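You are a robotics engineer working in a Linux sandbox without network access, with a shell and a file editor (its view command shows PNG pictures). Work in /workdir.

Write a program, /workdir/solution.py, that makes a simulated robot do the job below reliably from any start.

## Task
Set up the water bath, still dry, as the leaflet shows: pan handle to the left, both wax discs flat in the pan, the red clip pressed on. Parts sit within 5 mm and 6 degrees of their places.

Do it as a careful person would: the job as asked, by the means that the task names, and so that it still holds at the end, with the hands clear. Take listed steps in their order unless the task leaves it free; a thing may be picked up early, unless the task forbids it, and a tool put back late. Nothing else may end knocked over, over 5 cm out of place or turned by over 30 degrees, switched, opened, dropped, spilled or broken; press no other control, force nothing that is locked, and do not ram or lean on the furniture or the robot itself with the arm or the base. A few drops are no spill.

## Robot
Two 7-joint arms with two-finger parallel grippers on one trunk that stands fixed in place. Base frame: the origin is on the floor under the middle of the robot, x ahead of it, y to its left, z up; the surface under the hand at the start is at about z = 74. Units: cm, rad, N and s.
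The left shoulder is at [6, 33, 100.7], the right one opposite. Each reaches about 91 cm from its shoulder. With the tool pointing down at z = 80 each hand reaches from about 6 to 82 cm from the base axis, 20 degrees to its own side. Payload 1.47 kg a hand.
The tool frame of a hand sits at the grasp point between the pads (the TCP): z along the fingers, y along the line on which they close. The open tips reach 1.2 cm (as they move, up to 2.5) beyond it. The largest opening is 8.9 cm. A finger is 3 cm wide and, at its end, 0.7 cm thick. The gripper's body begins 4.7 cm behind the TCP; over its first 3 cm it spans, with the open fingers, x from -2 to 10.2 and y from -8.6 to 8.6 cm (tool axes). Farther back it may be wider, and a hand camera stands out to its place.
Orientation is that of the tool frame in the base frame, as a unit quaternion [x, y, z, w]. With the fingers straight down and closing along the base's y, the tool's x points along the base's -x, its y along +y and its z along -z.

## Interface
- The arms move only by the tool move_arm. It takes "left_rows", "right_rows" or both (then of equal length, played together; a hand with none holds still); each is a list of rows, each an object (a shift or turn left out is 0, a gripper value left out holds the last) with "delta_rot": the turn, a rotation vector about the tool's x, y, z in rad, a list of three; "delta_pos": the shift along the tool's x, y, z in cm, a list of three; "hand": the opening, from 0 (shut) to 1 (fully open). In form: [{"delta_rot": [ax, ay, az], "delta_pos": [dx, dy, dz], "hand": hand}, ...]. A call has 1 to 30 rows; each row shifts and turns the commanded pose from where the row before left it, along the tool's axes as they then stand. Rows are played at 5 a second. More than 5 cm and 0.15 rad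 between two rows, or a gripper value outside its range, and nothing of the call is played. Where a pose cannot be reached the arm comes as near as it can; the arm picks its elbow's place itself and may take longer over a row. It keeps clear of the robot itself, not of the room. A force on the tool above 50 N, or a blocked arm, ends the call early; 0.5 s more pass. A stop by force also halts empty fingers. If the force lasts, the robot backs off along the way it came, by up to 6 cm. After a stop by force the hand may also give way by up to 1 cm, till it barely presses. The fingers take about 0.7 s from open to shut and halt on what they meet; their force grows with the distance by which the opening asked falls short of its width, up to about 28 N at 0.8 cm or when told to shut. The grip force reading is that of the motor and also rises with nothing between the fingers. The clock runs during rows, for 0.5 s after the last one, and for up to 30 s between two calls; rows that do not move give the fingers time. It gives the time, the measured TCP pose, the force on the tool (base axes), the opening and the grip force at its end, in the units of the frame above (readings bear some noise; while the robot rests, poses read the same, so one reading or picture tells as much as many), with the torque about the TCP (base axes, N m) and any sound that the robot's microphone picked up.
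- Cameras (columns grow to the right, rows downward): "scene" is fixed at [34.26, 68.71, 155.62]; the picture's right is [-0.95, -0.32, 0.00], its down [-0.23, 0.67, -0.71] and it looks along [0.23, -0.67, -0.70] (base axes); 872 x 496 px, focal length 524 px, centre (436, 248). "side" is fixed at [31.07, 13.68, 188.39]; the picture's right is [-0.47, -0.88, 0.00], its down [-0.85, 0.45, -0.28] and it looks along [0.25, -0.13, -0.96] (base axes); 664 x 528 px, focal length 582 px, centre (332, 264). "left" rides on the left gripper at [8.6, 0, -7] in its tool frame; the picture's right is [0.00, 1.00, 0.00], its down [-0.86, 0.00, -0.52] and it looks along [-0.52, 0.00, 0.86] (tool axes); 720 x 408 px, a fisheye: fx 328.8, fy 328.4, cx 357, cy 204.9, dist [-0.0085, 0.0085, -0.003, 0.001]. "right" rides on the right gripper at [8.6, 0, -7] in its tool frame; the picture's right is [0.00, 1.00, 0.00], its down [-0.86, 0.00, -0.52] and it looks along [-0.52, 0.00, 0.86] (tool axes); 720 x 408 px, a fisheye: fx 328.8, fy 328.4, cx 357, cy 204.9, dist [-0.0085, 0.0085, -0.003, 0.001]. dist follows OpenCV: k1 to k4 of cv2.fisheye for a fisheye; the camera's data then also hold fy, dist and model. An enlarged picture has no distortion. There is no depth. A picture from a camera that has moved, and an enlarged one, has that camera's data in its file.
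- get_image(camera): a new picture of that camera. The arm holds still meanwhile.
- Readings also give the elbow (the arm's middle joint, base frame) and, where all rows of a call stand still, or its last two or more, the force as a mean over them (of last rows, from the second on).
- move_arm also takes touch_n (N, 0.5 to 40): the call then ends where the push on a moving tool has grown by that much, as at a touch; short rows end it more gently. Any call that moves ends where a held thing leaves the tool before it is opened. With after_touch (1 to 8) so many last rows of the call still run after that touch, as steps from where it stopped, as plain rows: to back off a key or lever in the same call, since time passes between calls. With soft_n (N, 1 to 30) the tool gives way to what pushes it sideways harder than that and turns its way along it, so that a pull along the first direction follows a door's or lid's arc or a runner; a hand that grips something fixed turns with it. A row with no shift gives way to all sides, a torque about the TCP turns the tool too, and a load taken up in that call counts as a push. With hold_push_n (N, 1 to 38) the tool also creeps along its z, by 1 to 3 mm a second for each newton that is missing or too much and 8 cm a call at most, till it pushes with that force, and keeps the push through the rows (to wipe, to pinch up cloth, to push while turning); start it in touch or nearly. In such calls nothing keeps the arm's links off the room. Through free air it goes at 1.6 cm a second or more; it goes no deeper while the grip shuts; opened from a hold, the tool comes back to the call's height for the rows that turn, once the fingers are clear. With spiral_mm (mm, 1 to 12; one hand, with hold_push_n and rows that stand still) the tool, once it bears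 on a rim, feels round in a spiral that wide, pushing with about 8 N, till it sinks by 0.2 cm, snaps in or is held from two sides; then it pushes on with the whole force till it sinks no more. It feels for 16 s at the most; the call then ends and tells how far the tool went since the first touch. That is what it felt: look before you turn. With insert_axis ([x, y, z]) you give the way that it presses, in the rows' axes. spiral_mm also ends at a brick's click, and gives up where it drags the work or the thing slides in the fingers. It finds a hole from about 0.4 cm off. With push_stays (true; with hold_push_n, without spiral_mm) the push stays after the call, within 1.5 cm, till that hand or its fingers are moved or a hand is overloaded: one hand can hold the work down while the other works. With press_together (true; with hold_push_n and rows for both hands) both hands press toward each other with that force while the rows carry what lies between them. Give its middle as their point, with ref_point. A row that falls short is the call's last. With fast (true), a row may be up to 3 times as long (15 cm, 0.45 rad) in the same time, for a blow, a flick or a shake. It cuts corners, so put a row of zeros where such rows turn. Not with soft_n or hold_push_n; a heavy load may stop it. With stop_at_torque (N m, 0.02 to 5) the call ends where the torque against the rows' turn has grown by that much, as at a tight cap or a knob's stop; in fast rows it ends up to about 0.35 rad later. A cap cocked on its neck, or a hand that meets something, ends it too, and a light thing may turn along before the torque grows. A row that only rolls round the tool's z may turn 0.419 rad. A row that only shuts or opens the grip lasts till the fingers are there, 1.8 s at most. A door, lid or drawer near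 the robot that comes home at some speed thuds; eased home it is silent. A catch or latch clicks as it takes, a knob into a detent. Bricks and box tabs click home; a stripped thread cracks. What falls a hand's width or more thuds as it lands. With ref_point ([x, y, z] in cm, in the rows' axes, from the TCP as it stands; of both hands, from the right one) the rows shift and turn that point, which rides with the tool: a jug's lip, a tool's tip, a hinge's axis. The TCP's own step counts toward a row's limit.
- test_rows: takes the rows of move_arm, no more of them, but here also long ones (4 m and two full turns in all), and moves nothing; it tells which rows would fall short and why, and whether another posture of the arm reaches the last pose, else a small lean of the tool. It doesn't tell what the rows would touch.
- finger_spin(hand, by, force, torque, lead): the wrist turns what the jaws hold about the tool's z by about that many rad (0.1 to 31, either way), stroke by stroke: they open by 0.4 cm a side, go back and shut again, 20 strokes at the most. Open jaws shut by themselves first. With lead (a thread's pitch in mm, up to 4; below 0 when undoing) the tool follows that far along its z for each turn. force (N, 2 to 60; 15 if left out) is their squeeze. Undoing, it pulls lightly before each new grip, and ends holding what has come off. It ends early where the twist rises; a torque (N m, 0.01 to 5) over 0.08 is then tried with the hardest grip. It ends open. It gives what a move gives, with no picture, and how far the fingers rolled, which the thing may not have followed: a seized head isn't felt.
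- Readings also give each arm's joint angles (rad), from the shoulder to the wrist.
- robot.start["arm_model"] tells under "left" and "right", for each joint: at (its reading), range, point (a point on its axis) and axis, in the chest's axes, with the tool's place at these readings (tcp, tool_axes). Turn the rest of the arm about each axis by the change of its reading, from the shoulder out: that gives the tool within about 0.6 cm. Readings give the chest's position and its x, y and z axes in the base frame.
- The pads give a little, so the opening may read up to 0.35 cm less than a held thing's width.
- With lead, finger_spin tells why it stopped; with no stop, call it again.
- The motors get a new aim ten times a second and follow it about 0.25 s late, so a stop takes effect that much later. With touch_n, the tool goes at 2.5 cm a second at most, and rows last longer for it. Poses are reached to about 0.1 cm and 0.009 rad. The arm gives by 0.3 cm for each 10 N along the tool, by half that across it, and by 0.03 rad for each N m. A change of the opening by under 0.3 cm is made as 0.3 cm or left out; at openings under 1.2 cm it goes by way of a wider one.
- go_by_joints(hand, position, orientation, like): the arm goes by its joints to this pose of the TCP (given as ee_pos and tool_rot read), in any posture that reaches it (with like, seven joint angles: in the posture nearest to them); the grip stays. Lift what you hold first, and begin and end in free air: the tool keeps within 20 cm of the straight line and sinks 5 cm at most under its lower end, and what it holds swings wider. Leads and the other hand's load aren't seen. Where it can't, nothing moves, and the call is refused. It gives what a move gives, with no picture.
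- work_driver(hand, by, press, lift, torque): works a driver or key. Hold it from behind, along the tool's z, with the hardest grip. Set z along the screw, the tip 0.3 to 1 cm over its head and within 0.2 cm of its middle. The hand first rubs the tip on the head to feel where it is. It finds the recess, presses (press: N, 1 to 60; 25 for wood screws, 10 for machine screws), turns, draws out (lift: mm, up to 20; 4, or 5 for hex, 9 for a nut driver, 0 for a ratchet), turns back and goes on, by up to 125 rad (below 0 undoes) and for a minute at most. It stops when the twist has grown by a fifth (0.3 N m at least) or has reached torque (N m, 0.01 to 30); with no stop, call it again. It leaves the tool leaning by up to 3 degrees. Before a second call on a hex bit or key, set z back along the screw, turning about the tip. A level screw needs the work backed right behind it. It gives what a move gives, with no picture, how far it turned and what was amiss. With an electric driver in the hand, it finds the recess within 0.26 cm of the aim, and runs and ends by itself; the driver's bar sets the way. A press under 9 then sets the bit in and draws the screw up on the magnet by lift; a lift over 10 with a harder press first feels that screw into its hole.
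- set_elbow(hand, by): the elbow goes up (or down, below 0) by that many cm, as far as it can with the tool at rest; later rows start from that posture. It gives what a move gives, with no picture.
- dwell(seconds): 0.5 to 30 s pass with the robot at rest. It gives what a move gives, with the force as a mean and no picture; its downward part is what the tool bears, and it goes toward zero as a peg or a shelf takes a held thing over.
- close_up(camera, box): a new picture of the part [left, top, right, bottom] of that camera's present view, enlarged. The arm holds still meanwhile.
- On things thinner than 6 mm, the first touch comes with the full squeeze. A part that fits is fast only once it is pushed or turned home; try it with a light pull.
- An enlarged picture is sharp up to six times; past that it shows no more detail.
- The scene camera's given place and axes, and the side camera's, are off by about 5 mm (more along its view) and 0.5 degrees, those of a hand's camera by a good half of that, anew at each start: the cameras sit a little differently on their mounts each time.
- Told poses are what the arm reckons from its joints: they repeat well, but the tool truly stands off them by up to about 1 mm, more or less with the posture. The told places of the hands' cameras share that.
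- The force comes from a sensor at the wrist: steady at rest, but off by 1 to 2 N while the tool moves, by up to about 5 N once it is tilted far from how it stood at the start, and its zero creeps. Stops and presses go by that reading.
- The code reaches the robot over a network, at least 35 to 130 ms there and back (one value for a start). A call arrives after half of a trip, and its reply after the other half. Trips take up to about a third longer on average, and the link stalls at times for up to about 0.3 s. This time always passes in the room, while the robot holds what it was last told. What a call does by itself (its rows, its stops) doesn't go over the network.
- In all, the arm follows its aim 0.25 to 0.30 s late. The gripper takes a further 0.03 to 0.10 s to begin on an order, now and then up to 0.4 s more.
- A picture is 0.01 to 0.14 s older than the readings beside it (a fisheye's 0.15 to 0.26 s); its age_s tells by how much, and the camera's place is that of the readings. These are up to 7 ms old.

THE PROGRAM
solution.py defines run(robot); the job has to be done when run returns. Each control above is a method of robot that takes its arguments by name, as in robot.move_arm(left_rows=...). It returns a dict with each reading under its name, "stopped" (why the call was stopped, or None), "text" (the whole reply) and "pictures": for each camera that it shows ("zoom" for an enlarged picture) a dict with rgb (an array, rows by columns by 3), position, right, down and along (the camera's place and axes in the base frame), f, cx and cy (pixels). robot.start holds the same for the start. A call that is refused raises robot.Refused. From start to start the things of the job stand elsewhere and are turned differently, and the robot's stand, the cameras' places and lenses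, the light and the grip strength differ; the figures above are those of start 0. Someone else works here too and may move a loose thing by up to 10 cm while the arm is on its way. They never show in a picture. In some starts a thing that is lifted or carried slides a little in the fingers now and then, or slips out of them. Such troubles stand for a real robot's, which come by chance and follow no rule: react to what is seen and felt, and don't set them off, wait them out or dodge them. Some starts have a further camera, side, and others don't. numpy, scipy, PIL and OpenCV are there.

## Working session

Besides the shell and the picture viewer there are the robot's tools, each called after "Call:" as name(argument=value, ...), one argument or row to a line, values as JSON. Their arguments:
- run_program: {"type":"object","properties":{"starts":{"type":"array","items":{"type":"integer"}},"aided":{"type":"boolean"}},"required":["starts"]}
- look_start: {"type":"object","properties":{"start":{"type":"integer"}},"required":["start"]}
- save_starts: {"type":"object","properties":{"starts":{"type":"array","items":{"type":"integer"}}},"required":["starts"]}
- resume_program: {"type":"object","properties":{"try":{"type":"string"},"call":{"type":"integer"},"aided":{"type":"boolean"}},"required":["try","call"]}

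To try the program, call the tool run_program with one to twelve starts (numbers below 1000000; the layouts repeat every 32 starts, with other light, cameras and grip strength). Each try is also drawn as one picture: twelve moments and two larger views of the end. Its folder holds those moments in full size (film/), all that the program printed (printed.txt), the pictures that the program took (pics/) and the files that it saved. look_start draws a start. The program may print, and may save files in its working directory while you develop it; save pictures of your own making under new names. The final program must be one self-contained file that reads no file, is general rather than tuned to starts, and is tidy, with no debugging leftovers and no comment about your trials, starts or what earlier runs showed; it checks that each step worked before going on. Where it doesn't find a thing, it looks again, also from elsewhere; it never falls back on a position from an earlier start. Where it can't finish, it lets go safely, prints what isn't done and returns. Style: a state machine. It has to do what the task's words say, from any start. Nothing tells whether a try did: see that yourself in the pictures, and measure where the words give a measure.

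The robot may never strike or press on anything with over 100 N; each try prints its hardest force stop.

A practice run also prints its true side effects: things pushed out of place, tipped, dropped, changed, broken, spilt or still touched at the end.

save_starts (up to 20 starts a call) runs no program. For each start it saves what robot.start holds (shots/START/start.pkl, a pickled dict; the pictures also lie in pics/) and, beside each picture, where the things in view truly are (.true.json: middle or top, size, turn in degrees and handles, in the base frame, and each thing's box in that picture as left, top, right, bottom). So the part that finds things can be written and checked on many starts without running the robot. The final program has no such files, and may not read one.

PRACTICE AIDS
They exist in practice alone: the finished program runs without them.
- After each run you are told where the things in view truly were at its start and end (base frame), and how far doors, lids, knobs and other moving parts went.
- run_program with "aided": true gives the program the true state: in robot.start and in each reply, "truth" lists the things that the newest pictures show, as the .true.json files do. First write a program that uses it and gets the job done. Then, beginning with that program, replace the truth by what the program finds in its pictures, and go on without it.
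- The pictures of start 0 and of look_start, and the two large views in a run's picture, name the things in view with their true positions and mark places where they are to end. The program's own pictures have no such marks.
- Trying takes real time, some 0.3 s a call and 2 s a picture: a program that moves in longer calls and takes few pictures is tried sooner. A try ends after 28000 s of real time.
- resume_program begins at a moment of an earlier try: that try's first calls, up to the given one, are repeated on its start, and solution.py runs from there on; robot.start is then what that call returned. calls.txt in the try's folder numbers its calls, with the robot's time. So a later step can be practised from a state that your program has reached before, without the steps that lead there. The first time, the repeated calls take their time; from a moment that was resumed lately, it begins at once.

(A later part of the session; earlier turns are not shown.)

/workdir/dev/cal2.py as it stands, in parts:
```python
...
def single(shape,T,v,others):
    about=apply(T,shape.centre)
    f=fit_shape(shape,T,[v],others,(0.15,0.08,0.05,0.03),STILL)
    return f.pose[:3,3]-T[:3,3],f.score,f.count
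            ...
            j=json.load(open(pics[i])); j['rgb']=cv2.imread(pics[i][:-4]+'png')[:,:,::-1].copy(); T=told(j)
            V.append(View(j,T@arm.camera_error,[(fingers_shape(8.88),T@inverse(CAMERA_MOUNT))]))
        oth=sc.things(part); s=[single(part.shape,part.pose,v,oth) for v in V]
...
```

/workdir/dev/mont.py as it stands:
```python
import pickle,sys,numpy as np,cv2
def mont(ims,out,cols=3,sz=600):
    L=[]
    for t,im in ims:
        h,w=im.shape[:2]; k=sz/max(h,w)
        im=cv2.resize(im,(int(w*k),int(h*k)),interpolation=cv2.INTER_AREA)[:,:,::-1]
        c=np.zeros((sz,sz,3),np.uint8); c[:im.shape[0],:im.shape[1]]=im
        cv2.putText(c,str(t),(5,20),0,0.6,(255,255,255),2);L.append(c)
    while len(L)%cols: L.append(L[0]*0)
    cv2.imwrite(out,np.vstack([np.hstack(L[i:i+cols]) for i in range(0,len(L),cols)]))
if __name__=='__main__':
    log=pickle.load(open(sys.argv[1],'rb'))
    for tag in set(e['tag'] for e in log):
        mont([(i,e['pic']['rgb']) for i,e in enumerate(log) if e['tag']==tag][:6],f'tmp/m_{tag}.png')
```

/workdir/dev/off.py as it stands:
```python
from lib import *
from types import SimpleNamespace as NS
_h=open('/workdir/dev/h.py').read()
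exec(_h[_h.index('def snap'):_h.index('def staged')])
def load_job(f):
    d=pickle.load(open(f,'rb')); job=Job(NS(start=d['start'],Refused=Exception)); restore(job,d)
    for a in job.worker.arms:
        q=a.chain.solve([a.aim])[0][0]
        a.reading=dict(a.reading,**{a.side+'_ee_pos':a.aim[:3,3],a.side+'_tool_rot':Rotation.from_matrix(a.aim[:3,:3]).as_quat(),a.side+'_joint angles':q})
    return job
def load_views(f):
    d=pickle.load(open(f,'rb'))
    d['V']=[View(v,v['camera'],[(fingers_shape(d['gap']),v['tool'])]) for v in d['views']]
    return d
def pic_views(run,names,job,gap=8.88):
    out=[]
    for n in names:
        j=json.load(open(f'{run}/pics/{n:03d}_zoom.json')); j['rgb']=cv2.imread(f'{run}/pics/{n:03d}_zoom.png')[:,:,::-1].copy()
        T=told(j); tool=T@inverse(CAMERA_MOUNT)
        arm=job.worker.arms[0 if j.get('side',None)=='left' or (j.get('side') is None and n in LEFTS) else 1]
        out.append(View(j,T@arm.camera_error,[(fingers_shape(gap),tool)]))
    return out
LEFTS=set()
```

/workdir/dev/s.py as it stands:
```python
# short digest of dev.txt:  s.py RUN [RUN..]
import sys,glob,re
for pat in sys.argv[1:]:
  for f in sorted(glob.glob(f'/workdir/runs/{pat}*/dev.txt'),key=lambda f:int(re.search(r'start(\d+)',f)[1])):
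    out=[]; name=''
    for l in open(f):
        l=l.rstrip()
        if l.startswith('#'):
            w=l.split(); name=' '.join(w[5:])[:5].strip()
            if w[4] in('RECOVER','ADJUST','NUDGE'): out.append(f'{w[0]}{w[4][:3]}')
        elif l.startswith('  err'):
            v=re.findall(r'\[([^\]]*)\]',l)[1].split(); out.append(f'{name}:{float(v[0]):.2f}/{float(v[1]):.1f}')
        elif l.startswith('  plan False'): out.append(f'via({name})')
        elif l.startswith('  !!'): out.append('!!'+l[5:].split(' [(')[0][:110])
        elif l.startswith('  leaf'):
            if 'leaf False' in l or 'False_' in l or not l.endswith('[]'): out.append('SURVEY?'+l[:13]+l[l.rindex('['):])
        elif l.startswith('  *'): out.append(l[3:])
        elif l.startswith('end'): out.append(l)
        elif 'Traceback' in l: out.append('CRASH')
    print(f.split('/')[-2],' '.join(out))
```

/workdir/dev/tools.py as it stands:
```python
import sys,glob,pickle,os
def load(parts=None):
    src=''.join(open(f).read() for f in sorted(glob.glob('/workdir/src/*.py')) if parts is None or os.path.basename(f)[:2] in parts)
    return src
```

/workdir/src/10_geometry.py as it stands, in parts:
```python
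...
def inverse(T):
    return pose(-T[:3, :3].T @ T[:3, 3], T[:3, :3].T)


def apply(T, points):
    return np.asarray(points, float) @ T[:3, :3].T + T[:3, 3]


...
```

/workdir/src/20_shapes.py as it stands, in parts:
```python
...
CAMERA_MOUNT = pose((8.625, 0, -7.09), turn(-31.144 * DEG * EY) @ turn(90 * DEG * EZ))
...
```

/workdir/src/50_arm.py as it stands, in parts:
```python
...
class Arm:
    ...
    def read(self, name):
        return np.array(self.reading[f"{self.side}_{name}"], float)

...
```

```bash
cd /workdir && python3 dev/s.py 056 | cut -c1-700; grep -B3 "!!" runs/056_start135/dev.txt runs/056_start141/dev.txt | cut -c19-200
```

```text
056_start131 via(therm) pot:0.10/0.8 trive:0.10/0.3 colla:0.16/0.3 pan:0.29/0.3 #213ADJ !!Lost('the lower wax disc is not where it was') #252REC lower:0.28/0.0 upper:0.68/0.0 #356NUD upper:0.19/0.0 #372NUD #372NUD clip:0.14/2.7 therm:0.21/0.0  FINAL pot:0.13/0.8 tri:0.10/0.3 col:0.24/0.5 pan:0.06/0.1 low:0.10/0.0 upp:0.13/0.0 cli:0.00/0.0 the:0.09/0.0 end #549 t1047 w1894
056_start132 via(lower) via(therm) pot:0.07/0.5 trive:0.06/0.1 colla:0.23/0.1 pan:0.22/0.1 lower:0.18/0.0 upper:0.74/0.0 #300NUD upper:0.21/0.0 #317NUD upper:0.12/0.0 clip:0.14/1.9 therm:0.10/0.0  FINAL pot:0.09/0.5 tri:0.06/0.1 col:0.18/0.2 pan:0.14/0.1 low:0.11/0.0 upp:0.17/0.0 cli:0.00/0.0 the:0.06/0.0 end #509 t920 w1747
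056_start133 pot:0.10/0.6 trive:0.07/0.4 colla:0.16/0.5 pan:0.16/0.2 lower:0.25/0.0 upper:0.69/0.0 #258NUD upper:0.22/0.0 #274NUD upper:0.15/0.0 clip:0.13/4.1 therm:0.06/0.9  FINAL pot:0.08/0.6 tri:0.07/0.4 col:0.17/0.3 pan:0.11/0.1 low:0.13/0.0 upp:0.17/0.0 cli:0.00/0.0 the:0.06/0.8 end #464 t849 w1526
056_start134 via(lower) via(therm) pot:0.05/0.6 trive:0.11/0.3 colla:0.14/0.0 pan:0.13/0.8 lower:0.03/0.0 upper:0.31/0.0 #310NUD upper:0.17/0.0 clip:0.14/3.7 therm:0.11/0.0  FINAL pot:0.04/0.6 tri:0.11/0.3 col:0.13/0.1 pan:0.21/2.2 low:0.15/0.0 upp:0.20/0.0 cli:0.00/0.0 the:0.07/0.0 end #488 t961 w1798
056_start135 via(lower) pot:0.26/0.5 trive:0.08/0.0 colla:0.36/0.2 #173ADJ !!Lost('the collar is not where it was') #180REC #208ADJ !!Lost('the collar is not where it was') #213REC #242ADJ !!Lost('the collar is not where it was') #247REC pan:0.25/0.2 #320ADJ lower:0.19/0.0 upper:0.41/0.0 #416NUD #416NUD #416NUD clip:0.47/4.3 therm:0.30/0.0  FINAL pot:0.27/0.4 tri:0.08/0.0 col:0.34/0.5 pan:0.25/1.5 low:0.33/0.0 upp:0.08/0.0 cli:0.00/0.0 the:0.03/0.0 end #613 t1153 w1958
056_start136 via(upper) via(clip) via(therm) !!Lost('the thermometer is not where it was') #98REC pot:0.04/0.6 !!Trouble('the left arm stopped in row 7 (left hand): the held thing left the tool; the commanded pose is now th #176REC trive:0.17/0.3 colla:0.17/0.2 pan:0.23/0.1 lower:0.17/0.0 upper:0.73/0.0 #403NUD upper:0.17/0.0 clip:0.10/0.5 therm:0.13/0.0  FINAL pot:0.05/0.6 tri:0.17/0.3 col:0.21/0.1 pan:0.11/0.1 low:0.18/0.0 upp:0.17/0.0 cli:0.00/0.0 the:0.14/0.0 end #584 t1079 w1833
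056_start137 via(lower) via(therm) pot:0.12/0.2 trive:0.12/0.1 colla:0.17/0.3 pan:0.22/0.3 lower:0.24/0.0 upper:0.97/0.0 #300NUD upper:0.23/0.0 #313NUD upper:0.20/0.0 clip:0.15/0.2 therm:0.08/0.0  FINAL pot:0.10/0.2 tri:0.13/0.0 col:0.17/0.2 pan:0.24/0.6 low:0.17/0.0 upp:0.06/0.0 cli:0.00/0.0 the:0.08/0.0 end #491 t922 w1641
056_start138 via(upper) pot:0.15/0.2 trive:0.18/0.2 colla:0.17/0.4 pan:0.24/0.3 lower:0.23/0.0 upper:0.43/0.0 #284NUD upper:0.22/0.0 #299NUD upper:0.18/0.0 #312NUD clip:0.07/0.5 therm:0.11/0.0  FINAL pot:0.20/0.2 tri:0.21/0.2 col:0.14/0.2 pan:0.23/0.1 low:0.10/0.0 upp:0.15/0.0 cli:0.00/0.0 the:0.06/0.0 end #477 t923 w1627
056_start139 via(upper) via(clip) via(therm) pot:0.11/0.2 trive:0.11/0.1 colla:0.21/0.3 pan:0.21/0.1 !!Lost('the fingers missed the lower wax disc') #272REC lower:0.40/0.0 upper:0.81/0.0 #374NUD upper:0.48/0.0 #387NUD upper:0.25/0.0 clip:0.08/0.8 therm:0.04/0.8  FINAL pot:0.08/0.2 tri:0.11/0.0 col:0.14/0.3 pan:0.17/0.9 low:0.19/0.0 upp:0.25/0.0 cli:0.00/0.0 the:0.10/0.0 end #560 t1058 w1819
056_start140 via(upper) pot:0.17/0.5 trive:0.16/0.1 colla:0.15/0.5 pan:0.17/0.1 lower:0.11/0.0 !!Lost('the upper wax disc is not where it was') #262REC via(therm) upper:0.42/0.0 #360NUD upper:0.17/0.0 clip:0.10/1.1 therm:0.14/0.5  FINAL pot:0.14/0.5 tri:0.16/0.1 col:0.16/0.6 pan:0.21/0.4 low:0.02/0.0 upp:0.12/0.0 cli:0.00/0.0 the:0.05/0.4 end #540 t1022 w1790
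056_start141 via(upper) via(therm) !!Lost('the thermometer is not where it was') #73REC via(therm) pot:0.16/0.1 trive:0.11/0.0 colla:0.19/0.7 pan:0.28/0.6 lower:0.27/1.6 upper:0.41/0.0 #349NUD upper:0.27/0.0 #365NUD #365NUD clip:0.37/2.2 !!Lost('the collar is not where it was') #447REC colla:0.20/0.2 therm:0.27/0.0 !!Lost('the collar is not where it was') #573REC colla:0.03/0.9  FINAL pot:0.14/0.2 tri:0.21/1.8 col:0.03/0.9 pan:0.16/0.1 low:0.24/1.6 upp:0.14/0.0 cli:0.00/0.0 the:0.06/0.0 end #641 t1233 w2059
056_start142 via(lower) via(clip) pot:0.21/0.5 trive:0.10/0.3 colla:0.13/0.6 pan:0.16/1.0 lower:0.11/0.0 upper:0.12/0.0 clip:0.30/0.0 therm:0.08/0.0  FINAL pot:0.24/0.5 tri:0.10/0.3 col:0.13/0.7 pan:0.12/0.2 low:0.08/0.0 upp:0.24/0.0 cli:0.00/0.0 the:0.16/0.0 end #467 t881 w1585
dev.txt-#173 t330 w685 cpu50 CHOOSE collar
dev.txt-#173 t330 w685 cpu50 ADJUST collar
dev.txt-  #180 glance collar 0.34 [0.34] 245 d [0. 0. 0. 0. 0. 0.] at [63.28 -1.96 86.39] tilt 0.0 hd -90.5
dev.txt:  !! Lost('the collar is not where it was') [(array([ 0.48,  0.52,  0.09,  1.43, -0.05,  1.2 , -1.52]), array([58.3 ,  1.  , 93.51]))]

dev.txt-#208 t398 w770 cpu56 CHOOSE collar
dev.txt-#208 t398 w770 cpu56 ADJUST collar
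dev.txt-  #213 glance collar 0.37 [0.37] 239 d [0. 0. 0. 0. 0. 0.] at [63.27 -1.96 86.36] tilt 0.0 hd -90.5
dev.txt:  !! Lost('the collar is not where it was') [(array([ 0.53,  0.59,  0.12,  1.32, -0.07,  1.23, -0.66]), array([57.57, -3.43, 93.52]))]

dev.txt-#242 t460 w863 cpu61 CHOOSE collar
dev.txt-#242 t460 w863 cpu61 ADJUST collar
dev.txt-  #247 glance collar 0.39 [0.39] 236 d [0. 0. 0. 0. 0. 0.] at [63.26 -1.97 86.38] tilt 0.0 hd -90.5
dev.txt:  !! Lost('the collar is not where it was') [(array([ 0.47,  0.71, -0.01,  1.16,  0.  ,  1.27,  0.19]), array([64.78,  3.71, 92.11]))]

dev.txt-  plan False 1.6 r w3.78 g4.6 c1.6 sl3 at[ 72.34 -15.59  78.33] cam-127 -> r w3.78 g4.5 c0.0 sl0 at[ 63.12 -25.84  78.34] cam90
dev.txt-#69 t150 w329 cpu45 PICK thermometer
dev.txt-  #73 glance thermometer 0.22 [0.22] 192 d [0. 0. 0. 0. 0. 0.] at [ 72.02 -16.12  77.27] tilt 90.7 hd -48.1
dev.txt:  !! Lost('the thermometer is not where it was') [(array([ 0.4 ,  0.88, -0.2 ,  1.11,  0.1 ,  1.14,  2.44]), array([ 72.09, -15.38,  84.26]))]

dev.txt-   #435 move_arm stop:  ['heard: snap'] [ 0.4 -3.6 28.2]
dev.txt-#440 t868 w1581 cpu138 REVIEW clip
dev.txt-  #447 inspect collar 0.63 [0.4 0.8] 323 d [0. 0. 0. 0. 0. 0.] at [68.05 -2.12 86.53] tilt 0.8 hd 91.1
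dev.txt:  !! Lost('the collar is not where it was') [(array([-0.11,  0.58,  0.24,  1.42,  0.88,  1.21, -1.83]), array([ 68.03, -11.08,  99.74]))]

dev.txt-#566 t1105 w1926 cpu164 CHOOSE thermometer
dev.txt-#566 t1105 w1926 cpu164 REVIEW thermometer
dev.txt-  #573 inspect collar 0.63 [0.39 0.82] 317 d [0. 0. 0. 0. 0. 0.] at [67.9  -1.96 86.5 ] tilt 0.8 hd 90.6
dev.txt:  !! Lost('the collar is not where it was') [(array([-0.23,  0.6 ,  0.41,  1.43,  0.78,  1.16, -1.78]), array([ 67.86, -10.89,  99.65]))]
```

```bash
cd /workdir && python3 - <<'E'
import cv2,numpy as np,glob
def L(f): return cv2.imread(f)
a=[L(glob.glob(f'runs/056_start135/v{n}_*')[0]) for n in('173','180','213')]
b=[L(glob.glob(f'runs/056_start141/v{n}_*')[0]) for n in('447','573')]
top=np.hstack(a); bot=np.hstack(b)
cv2.imwrite('tmp/a.png',np.vstack([top,bot]))
E
sed -n 20,60p src/20_shapes.py
```

```text
IN_BLOCK = [pose((13.6, 9.4, STEM_LENGTH + z)) for z in (0.3, 0.9, 1.5)]


def leaflet_shape(half_width, height=26.5):
    """The leaning leaflet; its origin is the middle of its front lower edge."""
    depth = 0.71 * height
    face = [(x, y, z) for x in both(half_width) for y, z in ((0, 0), (depth, height))]
    return Shape([Hull(face + [(x, depth + 1, 0) for x in both(half_width)], "outline")], 1.0)


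LEAFLET = leaflet_shape(21)
LEAFLET_ROOM, LEAFLET_ROOM_PLACE = leaflet_shape(38), pose((0, 16, -BOARD_THICKNESS))

POT = Shape([Tube(6.9, 7.16, 5.7, 5.92, rims="ot it", sides=False),
             Tube(6.9, 7.05, 0.5, 5.7, rims=""),
             Tube(0, 6.9, 0, 0.25, rims="", sides=False)]
            + [box(both(1.54), (s * 7.0, s * 8.73), (3.75, 5.1), "outline", bevel=0.15)
               for s in both(1)], 0.5)
TRIVET = Shape([Tube(2.575, 3.79, 0, 1.62)]
               + [box((3.5, 6.5), both(0.27), (0, 1.6), yaw=k * 120 * DEG) for k in range(3)], 0.3)
COLLAR = Shape([Tube(4.58, 7.6, 0.8, 1.04, rims="ot it", sides=False),
                Tube(6.2, 6.7, 0, 0.8, rims="", sides=False)]
               + [Tube(0, 0.78, 1.04, 2.72, at=(0, s * 6.4), rims="ot") for s in both(1)], 0.4,
               marks=[Tube(4.39, 5, 0.75, 1, rims="ib", sides=False)])
PAN = Shape([Tube(4.23, 4.48, 8.2, 8.41, rims="ot it", sides=False),
             Tube(0, 3.7, 0, 0.22, rims="", sides=False)]
            + [Tube(3.6 + PAN_FLARE * z, 3.73 + PAN_FLARE * z, z, z + 2, rims="", sides=False)
               for z in (0.3, 2.3, 4.3, 6.2)]
            + [Hull(np.vstack([box_corners((4.487, 4.783), both(0.68), (7.1, TAB_TOP - 0.18)),
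                               box_corners((4.487, 4.783), both(0.5), (TAB_TOP,))])),
               box((-14.45, -5.83), both(0.87), (7.14, 8.51), "outline", bevel=0.25),
               box((-6, -4.3), both(0.59), (7.75, 7.98))], 0.25,
            marks=[cone((3.75, 0), (4.48, 8.41), 48), Tube(3.57, 5, 0.27, 1, rims="ib", sides=False)])
HANDLE_ROOM = Shape([box((-15.2, -7), both(2.0), (6.6, 9.0), "none")])
DISC = Shape([Tube(0, 2.6, 0.15, 1.45, sides=False), Tube(0, 2.45, 0, 1.6, sides=False)], 0.3)
CLIP = Shape([box((0.274, 1.65), both(1.18), (0, CLIP_TOP)),
              prism([(x, s * y) for x, y in ((0.32, 0.8), (-1.23, 0.8), (-1.63, 0.4))
                     for s in both(1)], 1.03, CLIP_TOP + 0.03)], 0.12,
             marks=[Tube(0, 0.47, 1, CLIP_TOP + 0.03, at=(EYE_X, 0), rims="ot", sides=False)])
THERMOMETER = Shape([Tube(0, 1.89, 0, 1.2), cone((1.85, 0), (1.65, -0.2), 36), Tube(0, 0.48, -1.0, 0, rims=""),
                     Tube(0, 0.17, 0.4 - STEM_LENGTH, -0.5, rims=""),
```

View /workdir/tmp/a.png

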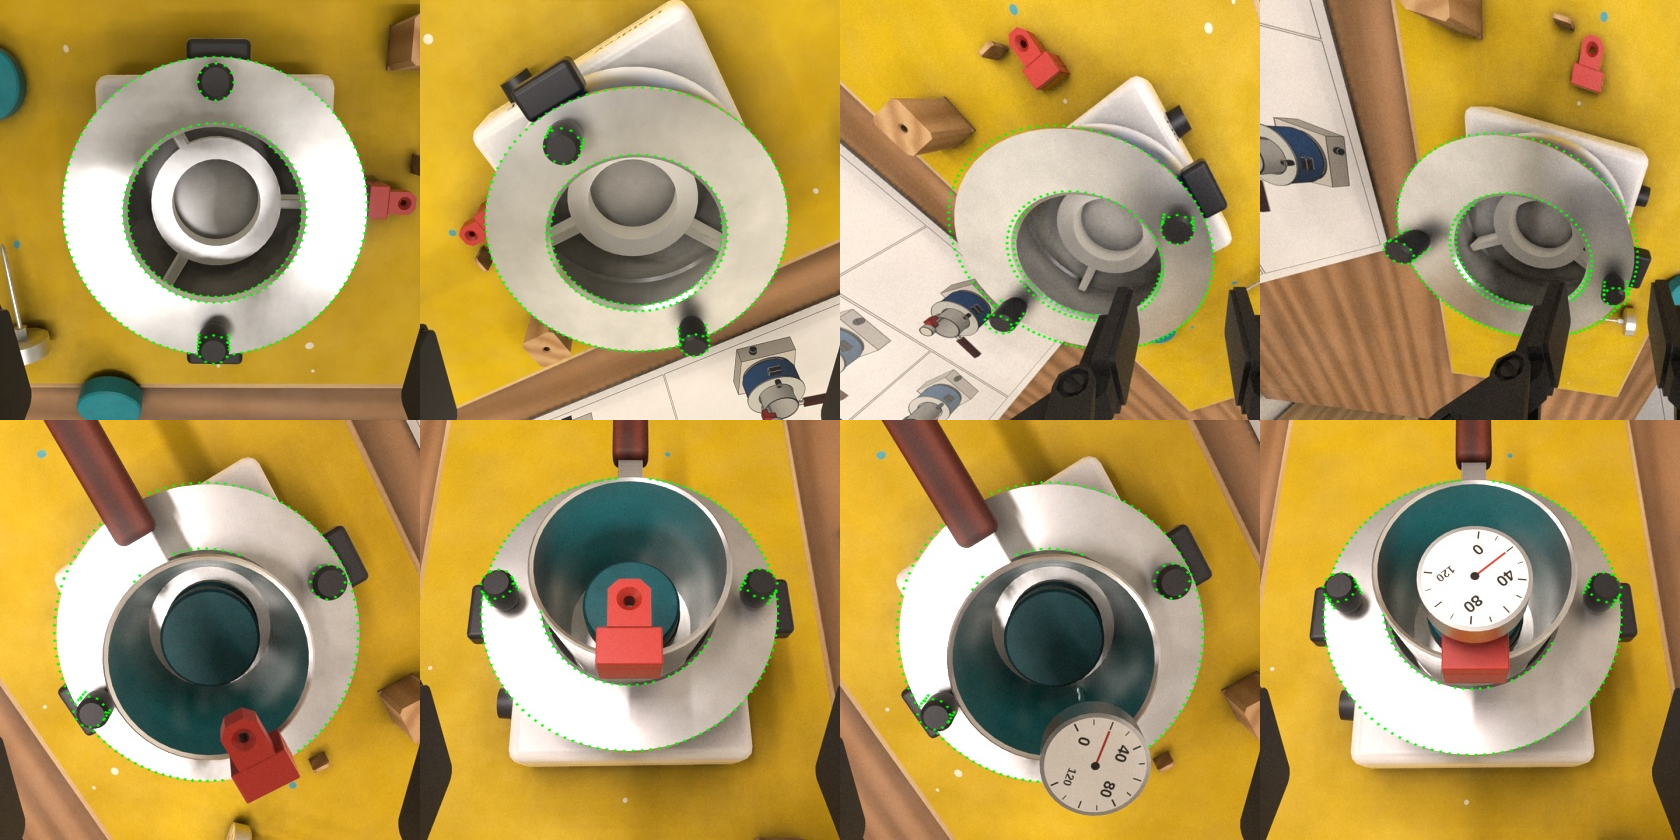

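```bash
cd /workdir && grep -v "CHOOSE\|PLAN\|plan \|^#" runs/056_start135/dev.txt | cut -c1-165 | head -42; grep "cal \[" runs/056_start141/dev.txt | cut -c1-200;  grep "inspect" runs/056_start141/dev.txt | cut -c1-150
```

```text
  #37 inspect warmer 0.82 [0.84 0.79] 398 d [-0.08 -0.12  0.08 -0.    0.   -0.07] at [63.05 -1.99 75.24] tilt 0.0 hd -90.1
  leaf True cal [(np.True_, array([ 0.17, -0.06,  0.2 ,  0.13, -0.28, -0.08])), (np.True_, array([-0.08,  0.26,  0.27,  0.04, -0.32,  0.04]))] []
  #45 inspect lower wax disc 0.78 [0.75 0.8 ] 254 d [-0.08  0.02 -0.04 -0.   -0.   -0.  ] at [63.01 12.67 75.12] tilt 0.0 hd -179.7
  #49 glance lower wax disc 0.8 [0.8] 127 d [-0.02 -0.01 -0.   -0.   -0.   -0.  ] at [62.99 12.66 75.12] tilt 0.0 hd -179.7
  #56 measure_grip lower wax disc 0.85 [0.85] 114 d [ 0.08  0.   -0.01  0.02 -0.2  -0.  ] at [63.04 12.76 79.64] tilt 0.2 hd -180.0
   #59 move_arm stop: stopped in row 12 (left hand): touch [] [0.1 0.4 0.8]
  #68 inspect pot 0.75 [0.74 0.76] 410 d [-0.11  0.02 -0.26 -0.    0.    0.21] at [72.18 32.19 74.9 ] tilt 0.0 hd -42.7
  #71 glance pot 0.72 [0.72] 191 d [-0.04 -0.06  0.   -0.   -0.   -1.03] at [72.13 32.12 74.9 ] tilt 0.0 hd -43.7
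  #78 measure_grip pot 0.72 [0.72] 154 d [ 0.18 -0.06  0.09 -0.45 -0.34  1.57] at [72.15 32.19 79.34] tilt 0.7 hd -42.2
  #81 measure_grip pot 0.73 [0.73] 154 d [-0.   -0.01 -0.02  0.06 -0.07 -0.04] at [63.19 -2.03 83.07] tilt 0.2 hd -89.9
  #87 measure_grip pot 0.74 [0.74] 154 d [ 0.01 -0.   -0.01  0.05 -0.01  0.07] at [63.15 -1.97 81.89] tilt 0.1 hd -89.9
   #88 move_arm stop: stopped in row 12 (left hand): touch [] [ 0.2  0.  -1. ]
  #98 inspect pot 0.84 [0.89 0.79] 409 d [ 0.11  0.02 -0.24  0.02 -0.24 -0.11] at [63.12 -1.93 80.75] tilt 0.0 hd -90.5
  err [-0.06  0.07 -0.24] [0.26 0.45]
  #104 inspect trivet 0.81 [0.81 0.8 ] 624 d [-0.16  0.04  0.02  0.    0.    0.05] at [47.04 30.57 75.18] tilt 0.0 hd 80.4
  #107 glance trivet 0.84 [0.84] 284 d [-0.01 -0.04  0.   -0.    0.   -0.02] at [47.03 30.53 75.18] tilt 0.0 hd 80.3
  #114 measure_grip trivet 0.85 [0.85] 273 d [ 0.11 -0.   -0.01  0.06  0.2   0.28] at [47.56 30.78 79.58] tilt 0.3 hd 80.5
  #118 measure_grip trivet 0.72 [0.72] 275 d [-0.01 -0.    0.01 -0.14 -0.15 -0.08] at [63.17 -1.89 88.53] tilt 0.4 hd -90.0
  #120 glance pot 0.81 [0.81] 97 d [ 0.02  0.01  0.    0.    0.   -0.  ] at [63.14 -1.91 80.75] tilt 0.0 hd -90.5
  #125 measure_grip trivet 0.81 [0.81] 252 d [-0.    0.   -0.01  0.11  0.09  0.07] at [63.2  -1.84 82.12] tilt 0.4 hd -90.4
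   #126 move_arm stop: stopped in row 11 (left hand): touch [] [ 0.1 -0.1  0.9]
  #135 inspect trivet 0.8 [0.78 0.83] 579 d [ 0.01  0.03  0.06  0.19 -0.11  0.13] at [63.13 -1.91 81.28] tilt 0.0 hd -90.3
  err [-0.04  0.04  0.06] [0.08 0.03]
  #143 inspect collar 0.88 [0.85 0.9 ] 537 d [-0.05 -0.01  0.15  0.   -0.   -0.05] at [ 68.42 -35.37  75.31] tilt 0.0 hd 169.8
  #146 glance collar 0.89 [0.89] 228 d [ 0.01  0.01 -0.   -0.    0.    0.04] at [ 68.43 -35.36  75.31] tilt 0.0 hd 169.8
  #153 measure_grip collar 0.86 [0.86] 202 d [-0.01  0.02  0.06 -0.38  0.09  0.04] at [ 68.56 -35.37  79.9 ] tilt 0.1 hd 169.9
  #156 measure_grip collar 0.83 [0.83] 204 d [-0.   -0.01  0.   -0.    0.04  0.03] at [63.15 -1.87 88.53] tilt 0.3 hd -90.5
  #162 measure_grip collar 0.85 [0.85] 204 d [ 0.    0.    0.    0.02 -0.    0.05] at [63.12 -1.85 86.99] tilt 0.4 hd -90.0
   #163 move_arm stop: stopped in row 9 (right hand): touch [] [-0.3 -0.1  0.5]
  #173 inspect collar 0.83 [0.87 0.8 ] 543 d [ 0.12  0.08  0.31  0.1   0.1  -0.06] at [63.28 -1.96 86.39] tilt 0.0 hd -90.5
  err [0.01 0.19 0.31] [0.36 0.2 ]
  #180 glance collar 0.34 [0.34] 245 d [0. 0. 0. 0. 0. 0.] at [63.28 -1.96 86.39] tilt 0.0 hd -90.5
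  !! Lost('the collar is not where it was') [(array([ 0.48,  0.52,  0.09,  1.43, -0.05,  1.2 , -1.52]), array([58.3 ,  1.  , 93.51]))]
  leaf True cal [(np.True_, array([ 0.19, -0.08,  0.21,  0.01, -0.36, -0.11])), (np.True_, array([-0.08,  0.26,  0.27,  0.05, -0.31,  0.04]))] []
  #208 inspect collar 0.88 [0.91 0.85] 543 d [-0.01  0.   -0.03 -0.   -0.    0.04] at [63.27 -1.96 86.36] tilt 0.0 hd -90.5
  #213 glance collar 0.37 [0.37] 239 d [0. 0. 0. 0. 0. 0.] at [63.27 -1.96 86.36] tilt 0.0 hd -90.5
  !! Lost('the collar is not where it was') [(array([ 0.53,  0.59,  0.12,  1.32, -0.07,  1.23, -0.66]), array([57.57, -3.43, 93.52]))]
  leaf True cal [(np.True_, array([ 0.19, -0.08,  0.21,  0.01, -0.36, -0.11])), (np.True_, array([-0.08,  0.26,  0.27,  0.04, -0.31,  0.04]))] []
  #242 inspect collar 0.88 [0.92 0.85] 543 d [-0.01 -0.01  0.02  0.   -0.   -0.01] at [63.26 -1.97 86.38] tilt 0.0 hd -90.5
  #247 glance collar 0.39 [0.39] 236 d [0. 0. 0. 0. 0. 0.] at [63.26 -1.97 86.38] tilt 0.0 hd -90.5
  !! Lost('the collar is not where it was') [(array([ 0.47,  0.71, -0.01,  1.16,  0.  ,  1.27,  0.19]), array([64.78,  3.71, 92.11]))]
  leaf True cal [(np.True_, array([ 0.19, -0.08,  0.21,  0.01, -0.36, -0.11])), (np.True_, array([-0.08,  0.26,  0.27,  0.04, -0.31,  0.04]))] []
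  leaf True cal [(np.True_, array([ 0.1 ,  0.09,  0.73, -0.01, -0.35, -0.25])), (np.True_, array([ 0.  ,  0.29,  0.29,  0.29, -0.02, -0.05]))] []
  leaf True cal [(np.True_, array([ 0.1 ,  0.09,  0.73, -0.05, -0.32, -0.24])), (np.True_, array([ 0.01,  0.29,  0.29,  0.28, -0.06, -0.09]))] []
  leaf True cal [(np.True_, array([ 0.11,  0.11,  0.72,  0.06, -0.38, -0.26])), (np.True_, array([-0.01,  0.27,  0.3 ,  0.18,  0.01, -0.11]))] []
  leaf True cal [(np.True_, array([ 0.11,  0.11,  0.72,  0.05, -0.39, -0.26])), (np.True_, array([-0.01,  0.27,  0.3 ,  0.18,  0.  , -0.12]))] []
  #36 inspect warmer 0.74 [0.68 0.8 ] 398 d [ 0.01  0.03  0.1  -0.    0.    0.28] at [67.99 -2.02 75.38] tilt 0.0 hd -89.7
  #45 inspect upper wax disc 0.77 [0.72 0.82] 247 d [ 0.04 -0.01  0.07  0.    0.    0.  ] at [78.79 12.68 75.35] tilt 0.0 hd 0.0
  #69 inspect thermometer 0.64 [0.54 0.72] 357 d [-0.3   0.34  0.03  0.5  -0.37  0.07] at [ 72.02 -16.12  77.27] tilt 90.7 hd -48.1
  #104 inspect thermometer 0.74 [0.76 0.73] 371 d [-0.08  0.09  0.09 -0.18  0.22 -0.37] at [ 73.16 -13.36  77.21] tilt 77.0 hd 59.3
  #128 inspect pot 0.81 [0.84 0.79] 413 d [ 0.05  0.02 -0.16 -0.   -0.   -0.05] at [74.7  33.17 75.22] tilt 0.0 hd -157.6
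  #158 inspect pot 0.79 [0.81 0.77] 401 d [ 0.04 -0.01 -0.12 -0.04  0.07  0.04] at [68.1  -2.04 81.01] tilt 0.0 hd 90.4
  #165 inspect trivet 0.85 [0.86 0.85] 600 d [ 0.07  0.02 -0.04 -0.   -0.    0.05] at [54.62 26.85 75.34] tilt 0.0 hd 25.9
  #196 inspect trivet 0.76 [0.79 0.73] 590 d [ 0.04 -0.06  0.07 -0.04 -0.26  0.03] at [68.06 -2.11 81.55] tilt 0.0 hd -89.7
  #206 inspect collar 0.72 [0.77 0.66] 544 d [-0.03 -0.04 -0.01  0.    0.    0.03] at [ 73.48 -33.58  75.37] tilt 0.0 hd 77.4
  #236 inspect collar 0.63 [0.61 0.65] 549 d [-0.04  0.02  0.19  0.05  0.08  0.47] at [68.03 -2.02 86.53] tilt 0.0 hd 91.1
  #242 inspect pan 0.69 [0.72 0.66] 1090 d [-0.09  0.08  0.04 -0.    0.    0.11] at [ 55.64 -33.12  75.42] tilt 0.0 hd 97.5
  #276 inspect pan 0.54 [0.48 0.6 ] 986 d [ 0.01  0.03  0.26 -0.01  0.07  0.66] at [68.07 -1.99 83.49] tilt 0.0 hd -88.7
  #286 inspect lower wax disc 0.73 [0.74 0.72] 248 d [ 0.04  0.06  0.02 -0.   -0.   -0.  ] at [58.48 12.49 75.4 ] tilt 0.0 hd 0.0
  #315 inspect lower wax disc 0.77 [0.57 0.95] 220 d [-0.02  0.11 -0.25 -0.92  1.14 -0.  ] at [68.13 -1.92 83.59] tilt 1.6 hd -29.4
  #323 inspect upper wax disc 0.77 [0.77 0.78] 251 d [ 0.07  0.04 -0.    0.    0.    0.  ] at [70.91 18.01 75.38] tilt 0.0 hd 105.4
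  #349 inspect upper wax disc 0.88 [0.87 0.88] 241 d [-0.05 -0.23 -0.31 -0.13  0.12 -0.  ] at [68.11 -2.3  85.13] tilt 0.0 hd 151.0
  #365 inspect upper wax disc 0.75 [0.58 0.95] 227 d [-0.01  0.18  0.07 -0.    0.   -0.  ] at [68.06 -1.94 85.2 ] tilt 0.0 hd 151.0
  #372 inspect pan 0.58 [0.52 0.65] 943 d [-0.19  0.03 -0.04  0.    0.   -0.13] at [68.06 -2.02 83.46] tilt 0.0 hd -88.9
  #378 inspect clip 0.73 [0.81 0.65] 394 d [-0.1   0.09 -0.   -0.    0.    1.67] at [ 64.03 -13.03  75.37] tilt 0.0 hd -5.9
  #421 inspect clip 0.7 [0.67 0.73] 414 d [-0.08 -0.02  0.35 -0.29  0.01  2.16] at [68.01 -5.65 92.16] tilt 0.0 hd -87.7
  #447 inspect collar 0.63 [0.4 0.8] 323 d [0. 0. 0. 0. 0. 0.] at [68.05 -2.12 86.53] tilt 0.8 hd 91.1
  #475 inspect pot 0.91 [0.9  0.92] 32 d [ 0.06  0.01  0.05 -0.    0.    0.09] at [68.11 -2.04 81.06] tilt 0.0 hd 90.5
  #482 inspect trivet 0.65 [0.6  0.68] 17 d [ 0.09  0.06 -0.02 -0.    0.    0.24] at [68.15 -2.05 81.54] tilt 0.0 hd -89.4
  #489 inspect pan 0.8 [0.8  0.79] 843 d [ 0.    0.01 -0.01  0.    0.   -0.73] at [68.12 -2.03 83.16] tilt 0.0 hd -90.7
  #496 inspect upper wax disc 0.84 [0.86 0.82] 231 d [ 0.08 -0.12 -0.08  0.   -0.    0.  ] at [68.15 -2.06 85.12] tilt 0.0 hd 151.0
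  #502 inspect clip 0.88 [0.9  0.86] 435 d [-0.02 -0.02 -0.03 -0.   -0.    0.56] at [68.05 -5.72 91.77] tilt 0.0 hd -90.1
  #509 inspect thermometer 0.74 [0.79 0.69] 393 d [-0.1   0.15  0.47  0.14  0.13  0.99] at [ 60.84 -19.81  77.35] tilt 89.8 hd 46.5
  #516 inspect collar 0.63 [0.47 0.77] 323 d [-0.15  0.1   0.14 -0.   -0.    0.81] at [67.9  -1.96 86.5 ] tilt 0.0 hd 90.6
  #522 inspect thermometer 0.79 [0.77 0.82] 365 d [ 0.01  0.01  0.   -0.21 -0.22 -0.02] at [ 60.85 -19.8   77.36] tilt 90.1 hd 44.4
  #566 inspect thermometer 0.78 [0.63 0.89] 208 d [-0.05  0.09  0.25  0.27  0.13  0.  ] at [68.06 -4.75 95.27] tilt 0.0 hd 89.4
  #573 inspect collar 0.63 [0.39 0.82] 317 d [0. 0. 0. 0. 0. 0.] at [67.9  -1.96 86.5 ] tilt 0.8 hd 90.6
  #602 inspect pot 0.85 [0.85 0.85] 31 d [-0.    0.02 -0.01  0.    0.   -0.01] at [68.1  -2.03 81.05] tilt 0.0 hd 90.5
  #610 inspect trivet 0.67 [0.63 0.75] 17 d [ 0.03  0.05  0.14 -0.1  -1.64  0.51] at [68.18 -2.   81.67] tilt 1.6 hd -88.9
  #618 inspect pan 0.8 [0.81 0.78] 794 d [ 0.03  0.04  0.03  0.   -0.    0.51] at [68.15 -2.   83.19] tilt 0.0 hd -90.2
  #624 inspect upper wax disc 0.88 [0.85 0.92] 212 d [ 0.02 -0.05  0.01  0.   -0.   -0.  ] at [68.17 -2.11 85.13] tilt 0.0 hd 151.0
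  #631 inspect thermometer 0.83 [0.88 0.78] 238 d [-0.04 -0.01 -0.05 -0.   -0.   -0.  ] at [68.1  -4.85 94.99] tilt 0.0 hd -90.2
  #639 inspect collar 0.81 [0.79 0.82] 325 d [ 0.01  0.02  0.04  0.    0.   -0.2 ] at [68.06 -2.04 86.4 ] tilt 0.0 hd 89.5
```

```bash
cd /workdir && cp tmp/cal2.pkl tmp/cal2_old.pkl && python3 - <<'E'
s=open('dev/cal2.py').read()
s=s.replace("    rec=[]\n","    rec=[]; E0=[a.camera_error for a in load_job(sorted(glob.glob(run+'/s*_REVIEW.pkl'))[0]).worker.arms]\n")
s=s.replace("T@arm.camera_error","T@E0[arm.side=='right']").replace("(0.15,0.08,0.05,0.03)","(0.25,0.15,0.08,0.05,0.03)")
open('dev/cal2.py','w').write(s)
E
python3 dev/cal2.py 045 046 056 >/dev/null; cat > dev/cal7.py <<'E'
import sys; sys.path.insert(0,'/workdir/dev')
from lib import *
import pickle
D=pickle.load(open('/workdir/tmp/cal2.pkl','rb'))
PIV=apply(inverse(CAMERA_MOUNT),np.array([0,0,0.5]))
ZT={'pot':(75.3,81.05),'trivet':(75.3,81.52),'collar':(75.3,86.38),'pan':(75.3,83.14),'lower wax disc':(75.3,83.49),'upper wax disc':(75.3,85.12),'warmer':(75.3,),'clip':(75.3,91.8)}
# single-view errors against the known heights:  z error along each view
for run,rec in D.items():
    for side in('left','right'):
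        E=[e for e in rec if e['arm']==side and e['name'] in ZT and e['tilt']<0.03]
        rows=[]
        for e in E:
            zt=min(ZT[e['name']],key=lambda z:abs(z-e['z']))
            if abs(zt-e['z'])>0.6: continue
            for c,s in zip(e['cams'],e['s']):
                if s[1]>0.6: 
                    d=e['about']-c[:3,3]; rows.append((e['z']+s[0][2]-zt,-d[2],c[2,1],c[2,0],e['name']))
        if len(rows)<8: continue
        a=np.array([r[:4] for r in rows])
        print(run,side[0],len(rows),f'dz mean {a[:,0].mean():+.2f} sd {a[:,0].std():.2f}','big:',np.round([np.mean([r[0] for r in rows if r[4]==n] or [np.nan]) for n in('warmer','pot','trivet','collar','pan','upper wax disc','clip')],2))
E
python3 dev/cal7.py 2>/dev/null | awk '{ if ($6+0>0.09 || $6+0<-0.09 || NR%6==0) print }'
```

```text
045_start103 l 18 dz mean -0.03 sd 0.04 big: [  nan -0.08 -0.01   nan   nan   nan   nan]
045_start83 l 16 dz mean -0.02 sd 0.04 big: [  nan -0.07  0.02   nan   nan  0.01   nan]
045_start97 r 8 dz mean -0.01 sd 0.05 big: [-0.1    nan   nan  0.    0.04   nan  0.  ]
046_start104 r 14 dz mean -0.06 sd 0.04 big: [-0.13   nan   nan -0.04 -0.03   nan -0.06]
046_start107 r 18 dz mean +0.01 sd 0.05 big: [-0.06   nan   nan  0.    0.04   nan  0.02]
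046_start108 r 20 dz mean -0.14 sd 0.05 big: [-0.22   nan -0.09 -0.14 -0.12   nan -0.14]
046_start109 l 18 dz mean -0.14 sd 0.05 big: [  nan -0.19 -0.1    nan   nan -0.17   nan]
046_start110 r 22 dz mean -0.00 sd 0.04 big: [-0.06   nan   nan  0.01  0.02 -0.06  0.01]
046_start111 r 24 dz mean -0.10 sd 0.04 big: [-0.13   nan   nan -0.08 -0.1  -0.07 -0.1 ]
046_start128 r 12 dz mean +0.03 sd 0.04 big: [-0.04   nan   nan  0.04  0.03   nan  0.07]
056_start132 l 16 dz mean -0.03 sd 0.04 big: [  nan -0.08  0.02   nan   nan -0.03   nan]
056_start135 l 16 dz mean -0.25 sd 0.06 big: [  nan -0.32 -0.18   nan -0.29   nan   nan]
056_start135 r 22 dz mean -0.01 sd 0.04 big: [-0.06   nan   nan -0.    0.   -0.04  0.01]
056_start138 r 14 dz mean -0.01 sd 0.07 big: [-0.12   nan   nan -0.01  0.05   nan  0.02]
056_start140 l 14 dz mean +0.11 sd 0.04 big: [ nan 0.08  nan  nan  nan 0.13  nan]
056_start141 r 24 dz mean +0.08 sd 0.09 big: [ 0.01   nan   nan  0.07  0.14 -0.01  0.17]
```

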